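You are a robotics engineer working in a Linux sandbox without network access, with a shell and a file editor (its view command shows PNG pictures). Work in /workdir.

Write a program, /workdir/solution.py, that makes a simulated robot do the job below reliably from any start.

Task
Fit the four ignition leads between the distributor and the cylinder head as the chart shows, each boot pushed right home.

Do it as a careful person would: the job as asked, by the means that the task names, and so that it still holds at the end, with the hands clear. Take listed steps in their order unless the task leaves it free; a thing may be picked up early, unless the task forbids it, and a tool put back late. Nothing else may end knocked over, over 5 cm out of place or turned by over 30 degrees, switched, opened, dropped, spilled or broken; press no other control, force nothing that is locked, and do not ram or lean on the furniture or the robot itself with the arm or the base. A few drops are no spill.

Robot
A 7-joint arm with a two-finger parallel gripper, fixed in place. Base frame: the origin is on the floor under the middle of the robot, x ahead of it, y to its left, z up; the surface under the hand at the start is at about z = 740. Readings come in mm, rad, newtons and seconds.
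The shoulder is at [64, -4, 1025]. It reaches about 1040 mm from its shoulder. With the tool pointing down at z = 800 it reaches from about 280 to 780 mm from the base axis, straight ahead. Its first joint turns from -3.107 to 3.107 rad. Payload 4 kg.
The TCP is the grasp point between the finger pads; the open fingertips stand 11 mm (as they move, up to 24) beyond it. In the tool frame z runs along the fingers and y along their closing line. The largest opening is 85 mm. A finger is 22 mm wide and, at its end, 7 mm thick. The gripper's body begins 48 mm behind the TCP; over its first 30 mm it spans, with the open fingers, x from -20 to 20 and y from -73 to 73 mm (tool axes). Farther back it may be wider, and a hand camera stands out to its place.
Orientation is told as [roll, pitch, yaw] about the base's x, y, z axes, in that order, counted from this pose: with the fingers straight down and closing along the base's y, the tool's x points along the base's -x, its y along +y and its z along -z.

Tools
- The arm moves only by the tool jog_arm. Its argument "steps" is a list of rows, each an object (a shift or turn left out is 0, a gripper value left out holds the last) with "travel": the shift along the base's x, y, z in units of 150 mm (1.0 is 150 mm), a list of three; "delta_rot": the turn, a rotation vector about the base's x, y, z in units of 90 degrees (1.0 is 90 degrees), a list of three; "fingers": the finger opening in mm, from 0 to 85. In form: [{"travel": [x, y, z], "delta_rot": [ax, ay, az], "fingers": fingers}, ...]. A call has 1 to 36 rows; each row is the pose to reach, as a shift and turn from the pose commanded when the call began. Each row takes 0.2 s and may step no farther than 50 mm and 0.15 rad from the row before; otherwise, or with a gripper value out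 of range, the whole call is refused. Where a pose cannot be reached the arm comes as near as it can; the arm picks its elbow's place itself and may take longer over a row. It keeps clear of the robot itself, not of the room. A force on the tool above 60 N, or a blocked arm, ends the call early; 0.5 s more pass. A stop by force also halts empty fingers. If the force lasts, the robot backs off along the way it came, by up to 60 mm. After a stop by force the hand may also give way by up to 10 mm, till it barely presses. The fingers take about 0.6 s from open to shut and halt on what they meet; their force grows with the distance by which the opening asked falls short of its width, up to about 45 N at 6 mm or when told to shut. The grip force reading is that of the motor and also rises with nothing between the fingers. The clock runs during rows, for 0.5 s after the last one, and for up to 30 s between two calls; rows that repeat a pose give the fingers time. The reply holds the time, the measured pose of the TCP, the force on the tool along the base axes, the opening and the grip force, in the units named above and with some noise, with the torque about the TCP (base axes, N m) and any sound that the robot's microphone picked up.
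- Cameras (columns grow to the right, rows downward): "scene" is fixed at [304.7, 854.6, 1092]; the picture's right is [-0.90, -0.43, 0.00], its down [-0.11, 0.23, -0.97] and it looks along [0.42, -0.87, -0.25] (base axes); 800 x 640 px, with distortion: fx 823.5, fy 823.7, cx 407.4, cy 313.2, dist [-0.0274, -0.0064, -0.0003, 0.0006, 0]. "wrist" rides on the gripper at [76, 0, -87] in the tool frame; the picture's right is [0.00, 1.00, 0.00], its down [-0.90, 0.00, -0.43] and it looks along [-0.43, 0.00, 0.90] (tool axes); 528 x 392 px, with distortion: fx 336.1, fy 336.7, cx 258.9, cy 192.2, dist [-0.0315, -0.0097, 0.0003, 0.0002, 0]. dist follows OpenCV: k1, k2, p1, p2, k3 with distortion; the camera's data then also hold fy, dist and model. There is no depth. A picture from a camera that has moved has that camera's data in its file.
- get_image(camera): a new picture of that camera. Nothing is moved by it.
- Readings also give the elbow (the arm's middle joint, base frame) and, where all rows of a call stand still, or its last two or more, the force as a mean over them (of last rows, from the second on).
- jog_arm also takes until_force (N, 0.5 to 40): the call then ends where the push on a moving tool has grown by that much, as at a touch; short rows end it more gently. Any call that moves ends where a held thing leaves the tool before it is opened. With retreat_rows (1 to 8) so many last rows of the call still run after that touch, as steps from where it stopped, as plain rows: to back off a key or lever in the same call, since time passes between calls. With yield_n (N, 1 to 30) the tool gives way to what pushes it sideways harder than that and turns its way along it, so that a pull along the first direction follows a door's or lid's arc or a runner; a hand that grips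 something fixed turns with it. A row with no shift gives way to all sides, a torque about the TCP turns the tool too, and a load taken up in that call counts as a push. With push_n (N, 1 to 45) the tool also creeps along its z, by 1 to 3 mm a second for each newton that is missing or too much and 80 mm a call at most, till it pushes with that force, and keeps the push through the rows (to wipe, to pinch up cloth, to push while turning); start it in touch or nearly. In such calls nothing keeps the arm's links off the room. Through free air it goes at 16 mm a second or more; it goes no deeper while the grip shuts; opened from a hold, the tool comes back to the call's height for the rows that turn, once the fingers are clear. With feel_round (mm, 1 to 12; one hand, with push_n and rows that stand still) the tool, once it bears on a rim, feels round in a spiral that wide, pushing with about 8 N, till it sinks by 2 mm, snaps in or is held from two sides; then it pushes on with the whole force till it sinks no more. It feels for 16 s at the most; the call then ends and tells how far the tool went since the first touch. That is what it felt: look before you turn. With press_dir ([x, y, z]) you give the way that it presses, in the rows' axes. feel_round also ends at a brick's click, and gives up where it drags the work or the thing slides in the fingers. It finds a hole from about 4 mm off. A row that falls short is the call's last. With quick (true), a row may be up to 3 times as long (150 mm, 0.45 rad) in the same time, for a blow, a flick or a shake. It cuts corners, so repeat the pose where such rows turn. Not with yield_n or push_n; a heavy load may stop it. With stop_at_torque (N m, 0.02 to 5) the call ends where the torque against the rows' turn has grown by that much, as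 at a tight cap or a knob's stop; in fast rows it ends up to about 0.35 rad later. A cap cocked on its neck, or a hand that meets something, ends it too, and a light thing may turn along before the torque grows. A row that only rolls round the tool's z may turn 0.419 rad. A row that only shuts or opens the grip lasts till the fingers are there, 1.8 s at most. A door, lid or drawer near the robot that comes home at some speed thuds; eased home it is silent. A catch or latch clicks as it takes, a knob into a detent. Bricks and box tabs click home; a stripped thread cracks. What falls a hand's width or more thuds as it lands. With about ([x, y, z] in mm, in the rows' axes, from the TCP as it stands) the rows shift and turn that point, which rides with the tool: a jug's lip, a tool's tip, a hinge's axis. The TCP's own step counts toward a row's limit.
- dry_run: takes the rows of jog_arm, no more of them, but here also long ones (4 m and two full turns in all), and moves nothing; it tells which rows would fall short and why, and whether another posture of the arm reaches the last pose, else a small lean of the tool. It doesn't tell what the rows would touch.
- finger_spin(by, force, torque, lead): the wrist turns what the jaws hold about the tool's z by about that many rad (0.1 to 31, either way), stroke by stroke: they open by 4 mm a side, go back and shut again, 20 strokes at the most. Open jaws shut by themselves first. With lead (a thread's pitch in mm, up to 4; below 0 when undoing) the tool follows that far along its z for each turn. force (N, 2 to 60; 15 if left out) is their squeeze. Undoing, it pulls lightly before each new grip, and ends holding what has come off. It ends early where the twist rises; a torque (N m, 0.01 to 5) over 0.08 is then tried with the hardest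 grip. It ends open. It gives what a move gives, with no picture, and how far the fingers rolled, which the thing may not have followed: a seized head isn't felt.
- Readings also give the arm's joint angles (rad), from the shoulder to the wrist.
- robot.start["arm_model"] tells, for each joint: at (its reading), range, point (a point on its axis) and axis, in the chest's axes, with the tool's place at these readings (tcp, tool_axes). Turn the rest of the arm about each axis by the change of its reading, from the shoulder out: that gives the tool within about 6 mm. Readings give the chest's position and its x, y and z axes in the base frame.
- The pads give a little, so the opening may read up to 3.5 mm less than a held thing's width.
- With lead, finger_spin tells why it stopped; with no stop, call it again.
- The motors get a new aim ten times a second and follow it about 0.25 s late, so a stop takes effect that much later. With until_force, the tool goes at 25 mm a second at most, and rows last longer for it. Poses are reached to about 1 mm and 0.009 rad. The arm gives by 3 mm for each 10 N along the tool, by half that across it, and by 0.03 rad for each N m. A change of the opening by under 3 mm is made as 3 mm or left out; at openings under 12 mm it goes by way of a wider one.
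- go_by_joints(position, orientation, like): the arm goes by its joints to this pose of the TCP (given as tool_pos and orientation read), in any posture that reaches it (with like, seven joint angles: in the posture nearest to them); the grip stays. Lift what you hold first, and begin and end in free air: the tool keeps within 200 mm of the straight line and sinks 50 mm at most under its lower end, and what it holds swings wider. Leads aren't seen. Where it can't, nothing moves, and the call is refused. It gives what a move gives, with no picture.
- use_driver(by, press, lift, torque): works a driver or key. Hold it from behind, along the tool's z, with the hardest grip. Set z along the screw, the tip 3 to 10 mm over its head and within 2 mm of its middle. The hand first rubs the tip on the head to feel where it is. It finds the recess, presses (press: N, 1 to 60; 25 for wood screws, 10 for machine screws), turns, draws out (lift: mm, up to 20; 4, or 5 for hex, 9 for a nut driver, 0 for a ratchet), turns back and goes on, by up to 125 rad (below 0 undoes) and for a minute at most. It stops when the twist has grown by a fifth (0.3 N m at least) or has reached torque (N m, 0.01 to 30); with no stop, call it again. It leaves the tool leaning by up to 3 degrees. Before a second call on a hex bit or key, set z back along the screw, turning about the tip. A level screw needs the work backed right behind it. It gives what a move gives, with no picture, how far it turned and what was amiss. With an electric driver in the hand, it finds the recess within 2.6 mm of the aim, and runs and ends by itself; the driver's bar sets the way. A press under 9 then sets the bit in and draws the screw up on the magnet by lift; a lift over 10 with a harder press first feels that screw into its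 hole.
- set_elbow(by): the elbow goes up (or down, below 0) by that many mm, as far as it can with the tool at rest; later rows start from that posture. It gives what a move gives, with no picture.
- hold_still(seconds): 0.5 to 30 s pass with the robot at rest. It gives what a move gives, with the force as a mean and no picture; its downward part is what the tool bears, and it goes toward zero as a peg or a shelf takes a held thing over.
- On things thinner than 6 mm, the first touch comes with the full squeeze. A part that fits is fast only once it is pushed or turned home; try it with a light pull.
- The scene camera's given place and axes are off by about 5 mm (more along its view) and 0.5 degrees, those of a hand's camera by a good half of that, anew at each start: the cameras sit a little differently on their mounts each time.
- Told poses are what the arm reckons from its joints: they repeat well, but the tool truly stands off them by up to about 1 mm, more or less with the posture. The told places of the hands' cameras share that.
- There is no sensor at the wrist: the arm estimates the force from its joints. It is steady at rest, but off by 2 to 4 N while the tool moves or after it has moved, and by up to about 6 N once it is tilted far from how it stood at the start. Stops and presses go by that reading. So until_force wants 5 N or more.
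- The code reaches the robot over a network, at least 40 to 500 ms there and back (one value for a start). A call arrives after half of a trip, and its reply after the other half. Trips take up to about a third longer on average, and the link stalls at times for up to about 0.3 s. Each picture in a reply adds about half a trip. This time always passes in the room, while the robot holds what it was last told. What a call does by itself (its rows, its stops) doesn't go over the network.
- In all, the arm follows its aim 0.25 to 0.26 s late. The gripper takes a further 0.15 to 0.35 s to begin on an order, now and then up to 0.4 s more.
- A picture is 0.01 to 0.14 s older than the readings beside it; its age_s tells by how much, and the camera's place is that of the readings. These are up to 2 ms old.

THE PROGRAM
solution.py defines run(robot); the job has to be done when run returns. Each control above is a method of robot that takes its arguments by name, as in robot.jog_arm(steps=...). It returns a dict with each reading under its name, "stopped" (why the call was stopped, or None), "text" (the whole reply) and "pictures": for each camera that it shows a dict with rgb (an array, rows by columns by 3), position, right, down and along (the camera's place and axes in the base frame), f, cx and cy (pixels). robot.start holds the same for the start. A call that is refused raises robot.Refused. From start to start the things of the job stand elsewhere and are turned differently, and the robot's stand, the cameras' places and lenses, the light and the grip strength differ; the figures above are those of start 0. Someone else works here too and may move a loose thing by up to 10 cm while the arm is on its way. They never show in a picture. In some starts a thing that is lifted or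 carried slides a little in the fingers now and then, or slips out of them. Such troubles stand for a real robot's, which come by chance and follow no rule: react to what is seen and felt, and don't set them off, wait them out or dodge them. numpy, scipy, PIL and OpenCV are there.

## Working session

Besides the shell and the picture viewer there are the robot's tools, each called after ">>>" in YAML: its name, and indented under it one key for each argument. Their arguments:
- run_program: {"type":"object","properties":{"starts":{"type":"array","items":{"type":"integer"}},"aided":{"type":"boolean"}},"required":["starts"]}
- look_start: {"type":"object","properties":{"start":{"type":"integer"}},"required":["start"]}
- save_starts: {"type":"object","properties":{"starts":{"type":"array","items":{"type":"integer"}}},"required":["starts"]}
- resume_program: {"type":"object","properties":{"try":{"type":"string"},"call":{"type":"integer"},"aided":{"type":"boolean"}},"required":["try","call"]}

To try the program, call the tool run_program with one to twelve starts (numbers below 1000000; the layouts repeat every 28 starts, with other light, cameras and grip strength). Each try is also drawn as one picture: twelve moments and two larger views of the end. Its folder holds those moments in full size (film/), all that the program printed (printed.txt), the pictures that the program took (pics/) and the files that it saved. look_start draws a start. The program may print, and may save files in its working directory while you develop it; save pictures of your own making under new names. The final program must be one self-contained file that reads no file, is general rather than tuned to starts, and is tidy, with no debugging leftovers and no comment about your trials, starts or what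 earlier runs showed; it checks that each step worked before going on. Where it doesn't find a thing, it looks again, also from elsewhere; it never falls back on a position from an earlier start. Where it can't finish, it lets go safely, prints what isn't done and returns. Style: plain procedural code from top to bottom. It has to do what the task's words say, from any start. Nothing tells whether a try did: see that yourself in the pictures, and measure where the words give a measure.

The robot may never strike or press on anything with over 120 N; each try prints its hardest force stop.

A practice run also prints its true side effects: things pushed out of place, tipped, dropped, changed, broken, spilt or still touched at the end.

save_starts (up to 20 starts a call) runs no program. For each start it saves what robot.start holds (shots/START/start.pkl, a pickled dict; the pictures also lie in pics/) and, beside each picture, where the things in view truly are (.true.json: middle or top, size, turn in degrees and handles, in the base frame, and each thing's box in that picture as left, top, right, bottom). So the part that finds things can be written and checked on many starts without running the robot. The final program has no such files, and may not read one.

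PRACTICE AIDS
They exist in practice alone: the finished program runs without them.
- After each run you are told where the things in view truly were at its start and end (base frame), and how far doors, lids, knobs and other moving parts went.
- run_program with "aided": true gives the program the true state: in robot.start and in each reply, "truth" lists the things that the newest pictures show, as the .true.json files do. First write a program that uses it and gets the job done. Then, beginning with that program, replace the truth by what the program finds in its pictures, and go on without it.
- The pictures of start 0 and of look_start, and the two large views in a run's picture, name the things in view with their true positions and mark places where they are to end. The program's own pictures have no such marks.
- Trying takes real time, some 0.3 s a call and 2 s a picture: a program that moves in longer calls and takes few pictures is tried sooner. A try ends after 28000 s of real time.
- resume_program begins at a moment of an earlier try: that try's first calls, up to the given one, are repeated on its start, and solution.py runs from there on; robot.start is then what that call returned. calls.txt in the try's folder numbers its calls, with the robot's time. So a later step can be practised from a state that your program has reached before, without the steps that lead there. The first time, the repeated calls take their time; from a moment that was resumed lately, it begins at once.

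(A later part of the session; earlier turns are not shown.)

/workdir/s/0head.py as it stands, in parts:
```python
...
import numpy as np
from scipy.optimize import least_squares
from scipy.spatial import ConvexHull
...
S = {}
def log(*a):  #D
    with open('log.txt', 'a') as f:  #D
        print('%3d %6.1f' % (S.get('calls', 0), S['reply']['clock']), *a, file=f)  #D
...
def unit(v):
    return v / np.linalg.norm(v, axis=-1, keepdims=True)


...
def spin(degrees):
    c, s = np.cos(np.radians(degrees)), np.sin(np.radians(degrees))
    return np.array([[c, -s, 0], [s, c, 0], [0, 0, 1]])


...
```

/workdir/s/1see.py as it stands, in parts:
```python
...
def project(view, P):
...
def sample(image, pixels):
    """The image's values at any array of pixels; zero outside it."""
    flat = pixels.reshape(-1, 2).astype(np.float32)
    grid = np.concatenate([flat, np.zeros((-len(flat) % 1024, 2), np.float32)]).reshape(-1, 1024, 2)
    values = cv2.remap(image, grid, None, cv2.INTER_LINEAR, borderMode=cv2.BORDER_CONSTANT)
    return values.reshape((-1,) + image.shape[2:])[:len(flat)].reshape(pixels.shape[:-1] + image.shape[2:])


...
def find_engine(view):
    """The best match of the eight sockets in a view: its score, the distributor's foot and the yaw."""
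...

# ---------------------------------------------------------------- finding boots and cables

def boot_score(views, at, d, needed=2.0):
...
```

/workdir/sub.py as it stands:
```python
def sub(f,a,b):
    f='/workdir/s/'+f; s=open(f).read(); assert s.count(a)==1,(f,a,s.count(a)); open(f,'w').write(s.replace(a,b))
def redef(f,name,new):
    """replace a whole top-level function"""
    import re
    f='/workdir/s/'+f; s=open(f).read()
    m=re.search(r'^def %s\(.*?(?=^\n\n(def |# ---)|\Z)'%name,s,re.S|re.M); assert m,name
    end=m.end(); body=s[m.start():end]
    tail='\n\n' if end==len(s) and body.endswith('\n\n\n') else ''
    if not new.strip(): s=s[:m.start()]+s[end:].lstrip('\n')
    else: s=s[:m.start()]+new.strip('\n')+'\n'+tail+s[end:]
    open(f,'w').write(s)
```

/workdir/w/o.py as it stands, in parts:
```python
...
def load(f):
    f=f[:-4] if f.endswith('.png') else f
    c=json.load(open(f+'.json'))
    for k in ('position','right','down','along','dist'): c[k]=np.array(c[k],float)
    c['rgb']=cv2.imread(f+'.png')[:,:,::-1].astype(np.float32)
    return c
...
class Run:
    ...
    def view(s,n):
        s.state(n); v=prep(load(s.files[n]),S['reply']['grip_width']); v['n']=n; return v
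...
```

View /workdir/w/a.png

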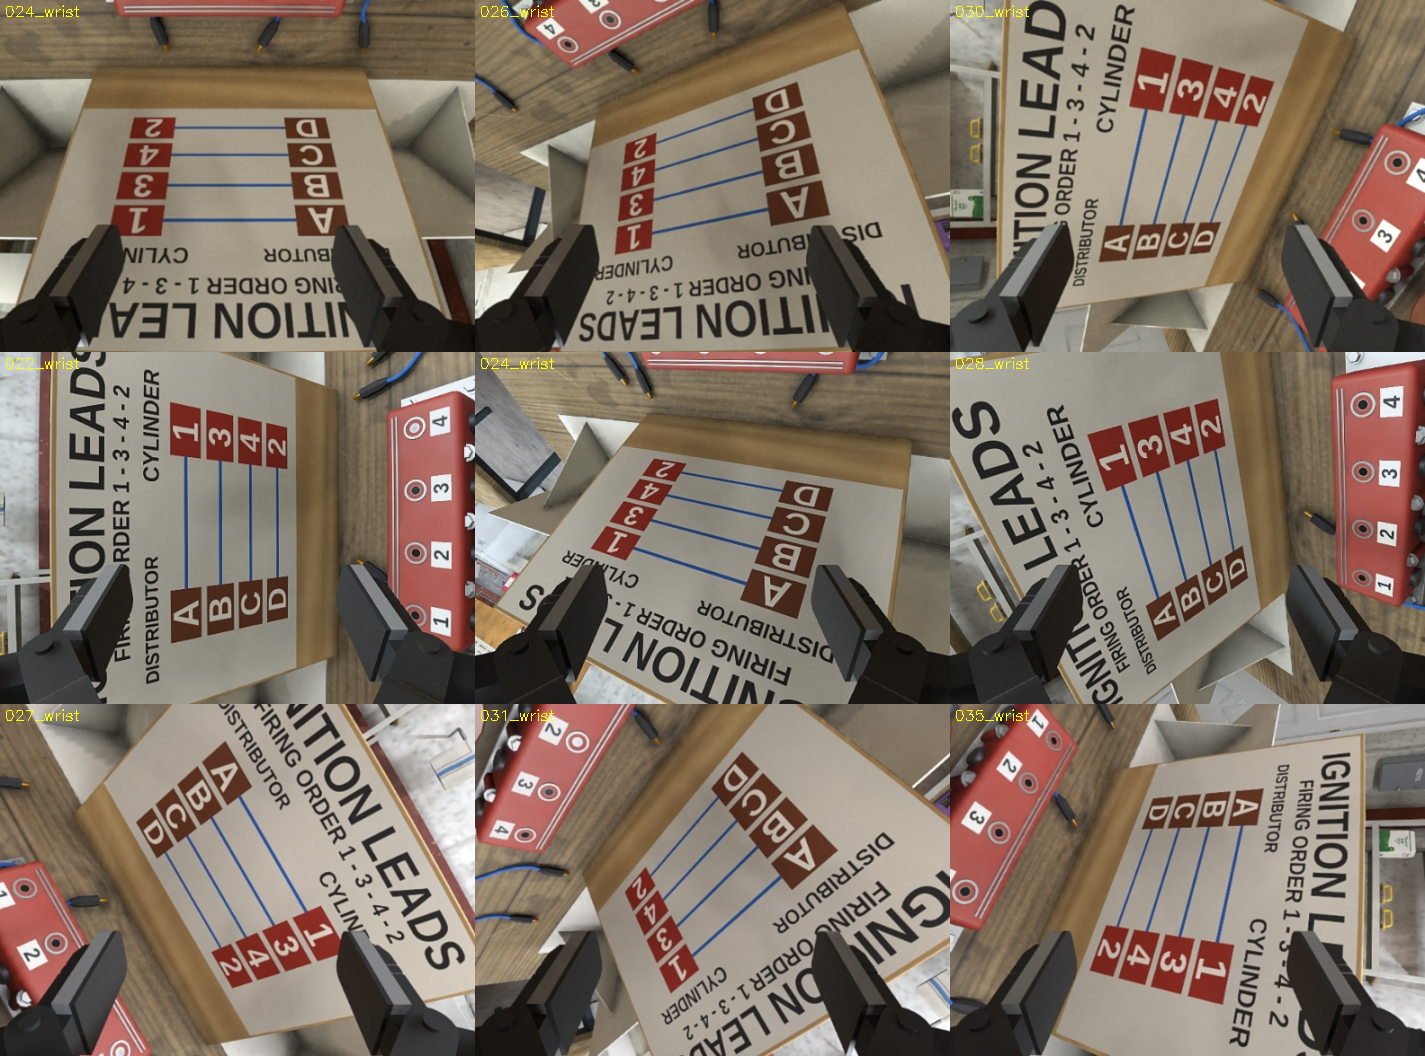

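```bash
cd /workdir && cat > /tmp/e.py <<'E'
exec(open('sub.py').read())
sub('0head.py',"from scipy.optimize import least_squares","from scipy.optimize import least_squares, linear_sum_assignment")
sub('1see.py',"""# ---------------------------------------------------------------- finding boots and cables
""",'''# ---------------------------------------------------------------- reading the chart

def glyph_shape(mask):
    """A character's mask at a common size, as a vector for correlation."""
    x, y, w, h = cv2.boundingRect(mask.astype(np.uint8))
    square = cv2.getRectSubPix(mask.astype(np.float32), (h + 2, h + 2), (x + (w - 1) / 2, y + (h - 1) / 2))
    shape = cv2.GaussianBlur(cv2.resize(square, (24, 24), interpolation=cv2.INTER_AREA), (0, 0), 1.2).ravel()
    return unit(shape - shape.mean())


def name_glyphs(masks, characters):
    """Which of the characters each mask shows, and the worst likeness among them."""
    patterns = [cv2.putText(np.zeros((120, 120), np.uint8), c, (25, 95), cv2.FONT_HERSHEY_SIMPLEX, 3, 255, 13) > 127
                for c in characters]
    likeness = np.array([[glyph_shape(mask) @ glyph_shape(pattern) for pattern in patterns] for mask in masks])
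    rows, columns = linear_sum_assignment(-likeness)
    return [characters[j] for j in columns], likeness[rows, columns].min()


def chart_in(view):
    """The cylinder that the chart's lines join to each letter; None if the view doesn't show it clearly."""
    z, y = np.mgrid[440:0:-1, 215:-215:-1]
    sheet = sample(view['rgb'], project(view, S['origin'] + np.stack([0 * y + 290, y, z], -1) @ spin(S['yaw']).T))
    paper = cv2.dilate(sheet, np.ones((71, 71))) + 1
    r, g, b = (sheet / paper).transpose(2, 0, 1)
    count, label, stats, middles = cv2.connectedComponentsWithStats((g > 0.58).astype(np.uint8), connectivity=4)
    glyphs = sorted((i for i in range(1, count) if 12 < stats[i, 2] < 42 and 24 < stats[i, 3] < 42 and stats[i, 4] > 150
                     and (r - g)[cv2.dilate((label == i).astype(np.uint8), np.ones((9, 9))) > 0].mean() > 0.06),
                    key=lambda i: middles[i, 0])
    if len(glyphs) != 8:
        log('   glyphs', len(glyphs))  #D
        return None
    letters, letters_like = name_glyphs([label == i for i in glyphs[:4]], 'ABCD')
    digits, digits_like = name_glyphs([label == i for i in glyphs[4:]], '1234')
    places = stats[glyphs, :2] + stats[glyphs, 2:4] / 2
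    blue = cv2.dilate((b - r > 0.12).astype(np.float32), np.ones((9, 9)))
    joined = np.array([[sample(blue, np.linspace(start + (35, 0), end - (35, 0), 40)).mean() for end in places[4:]]
                       for start in places[:4]])
    rows, columns = linear_sum_assignment(-joined)
    log('   chart', letters, digits, columns, letters_like, digits_like, joined[rows, columns].min())  #D
    if min(letters_like, digits_like) < 0.45 or joined[rows, columns].min() < 0.75:
        return None
    return {letters[i]: digits[j] for i, j in zip(rows, columns)}


# ---------------------------------------------------------------- finding boots and cables
''')
E
python3 /tmp/e.py; ls shots/3/pics; python3 -c "
import json;print([ (t['name'],t.get('centre')) for t in json.load(open('/workdir/shots/3/pics/000_scene.true.json'))][:30])" | cut -c1-400; ls w/*.pkl w/*.npy w/*.json 2>/dev/null; python3 -c "import cv2;print(cv2.__version__)"
```

```text
000_scene.json
000_scene.png
000_scene.true.json
000_wrist.json
000_wrist.png
000_wrist.true.json
w/ikdata.pkl
4.12.0Traceback (most recent call last):
  File "<string>", line 2, in <module>
    import json;print([ (t['name'],t.get('centre')) for t in json.load(open('/workdir/shots/3/pics/000_scene.true.json'))][:30])
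                         ~^^^^^^^^
TypeError: string indices must be integers, not 'str'
```

```bash
cd /workdir && cat > w/t3.py <<'E'
exec(open('/workdir/w/o.py').read())
for s in (18,15,5):
    r=Run('013_start%d'%s)
    for n in (7,8,9): print(chart_in(r.view(n)))
    print('scene',chart_in(load(r.dir+'/pics/000_scene.png')))
S['mount']=np.zeros(6)
for s in range(28):
    sc,o,yaw=find_engine(load('/workdir/shots/%d/pics/000_wrist.png'%s))
    if sc<.3: print(s,'noeng');continue
    S['origin'],S['yaw']=o,yaw
    print(s,round(sc,2),o[:2],end='');c=chart_in(load('/workdir/shots/%d/pics/000_scene.png'%s))
E
python3 w/t3.py | sed -E "s/[',]//g; s/([0-9]\.[0-9]{2})[0-9]+/\1/g"
```

```text
   chart [C D B A] [1 2 3 4] [3 1 2 0] 0.83 0.62 1.0
{C: 4 D: 2 B: 3 A: 1}
   chart [C D B A] [1 2 3 4] [3 1 2 0] 0.82 0.63 1.0
{C: 4 D: 2 B: 3 A: 1}
   chart [C D B A] [2 1 3 4] [3 0 2 1] 0.80 0.66 1.0
{C: 4 D: 2 B: 3 A: 1}
   chart [C D B A] [2 1 4 3] [2 0 3 1] 0.82 0.62 1.0
scene {C: 4 D: 2 B: 3 A: 1}
   chart [C D B A] [2 1 3 4] [3 0 2 1] 0.86 0.65 1.0
{C: 4 D: 2 B: 3 A: 1}
   chart [C B D A] [2 1 4 3] [2 3 0 1] 0.87 0.60 1.0
{C: 4 B: 3 D: 2 A: 1}
   chart [C D B A] [1 2 3 4] [3 1 2 0] 0.86 0.57 1.0
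{C: 4 D: 2 B: 3 A: 1}
   chart [C B A D] [1 3 2 4] [3 1 0 2] 0.77 0.60 1.0
scene {C: 4 B: 3 A: 1 D: 2}
   chart [C D B A] [2 1 3 4] [3 0 2 1] 0.82 0.54 1.0
{C: 4 D: 2 B: 3 A: 1}
   chart [C B D A] [2 1 3 4] [3 2 0 1] 0.81 0.59 1.0
{C: 4 B: 3 D: 2 A: 1}
   chart [C D B A] [1 2 3 4] [3 1 2 0] 0.87 0.60 1.0
{C: 4 D: 2 B: 3 A: 1}
   chart [C B A D] [1 2 3 4] [3 2 0 1] 0.73 0.58 1.0
scene {C: 4 B: 3 A: 1 D: 2}
0 0.58 [593.  60.]   chart [D C B A] [2 1 4 3] [0 2 3 1] 0.81 0.67 1.0
1 0.55 [546. -42.]   glyphs 7
2 0.65 [543. -44.]   glyphs 5
3 0.36 [550.  61.]   chart [C D B A] [1 2 3 4] [3 1 2 0] 0.81 0.56 1.0
4 0.75 [594. -41.]   glyphs 7
5 0.73 [601. -41.]   chart [C B A D] [1 2 3 4] [3 2 0 1] 0.84 0.67 1.0
6 0.59 [592. 104.]   chart [C D B A] [2 1 4 3] [2 0 3 1] 0.77 0.62 1.0
7 0.8 [596. 110.]   chart [C B D A] [1 2 3 4] [3 2 1 0] 0.82 0.58 1.0
8 0.46 [592.   9.]   chart [C B D A] [1 2 3 4] [3 2 1 0] 0.74 0.54 1.0
9 0.38 [ 812. -377.]   glyphs 1
10 0.59 [548. -46.]   chart [C D B A] [1 2 3 4] [3 1 2 0] 0.77 0.65 1.0
11 0.66 [603.   3.]   chart [C B A D] [1 2 3 4] [3 2 0 1] 0.81 0.53 1.0
12 0.69 [598. -40.]   chart [C D B A] [2 1 3 4] [3 0 2 1] 0.84 0.60 1.0
13 0.63 [546. -43.]   glyphs 6
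14 0.8 [495. -40.]   chart [C D B A] [2 4 1 3] [1 0 3 2] 0.87 0.68 1.0
15 0.7 [597. 106.]   chart [C B A D] [1 3 2 4] [3 1 0 2] 0.79 0.55 1.0
16 0.6 [594. 110.]   chart [C B D A] [2 1 3 4] [3 2 0 1] 0.84 0.61 1.0
17 0.43 [547.   6.]   glyphs 7
18 0.77 [492. -91.]   chart [C B D A] [2 1 4 3] [2 3 0 1] 0.86 0.67 1.0
19 0.3 [544. 106.]   glyphs 9
20 0.31 [591. 101.]   chart [C B A D] [1 3 2 4] [3 1 0 2] 0.82 0.69 1.0
21 0.32 [587. 237.]   glyphs 4
22 0.33 [709.  -6.]   glyphs 0
23 0.68 [542. -42.]   chart [C B D A] [1 2 3 4] [3 2 1 0] 0.79 0.58 1.0
24 0.76 [492.  11.]   chart [C B D A] [1 2 3 4] [3 2 1 0] 0.75 0.61 1.0
25 0.41 [497.  14.]   chart [C B A D] [1 3 2 4] [3 1 0 2] 0.82 0.62 1.0
26 0.33 [618. -90.]   glyphs 3
27 0.45 [602. -89.]   chart [B C A D] [1 2 3 4] [2 3 0 1] 0.82 0.57 1.0
```

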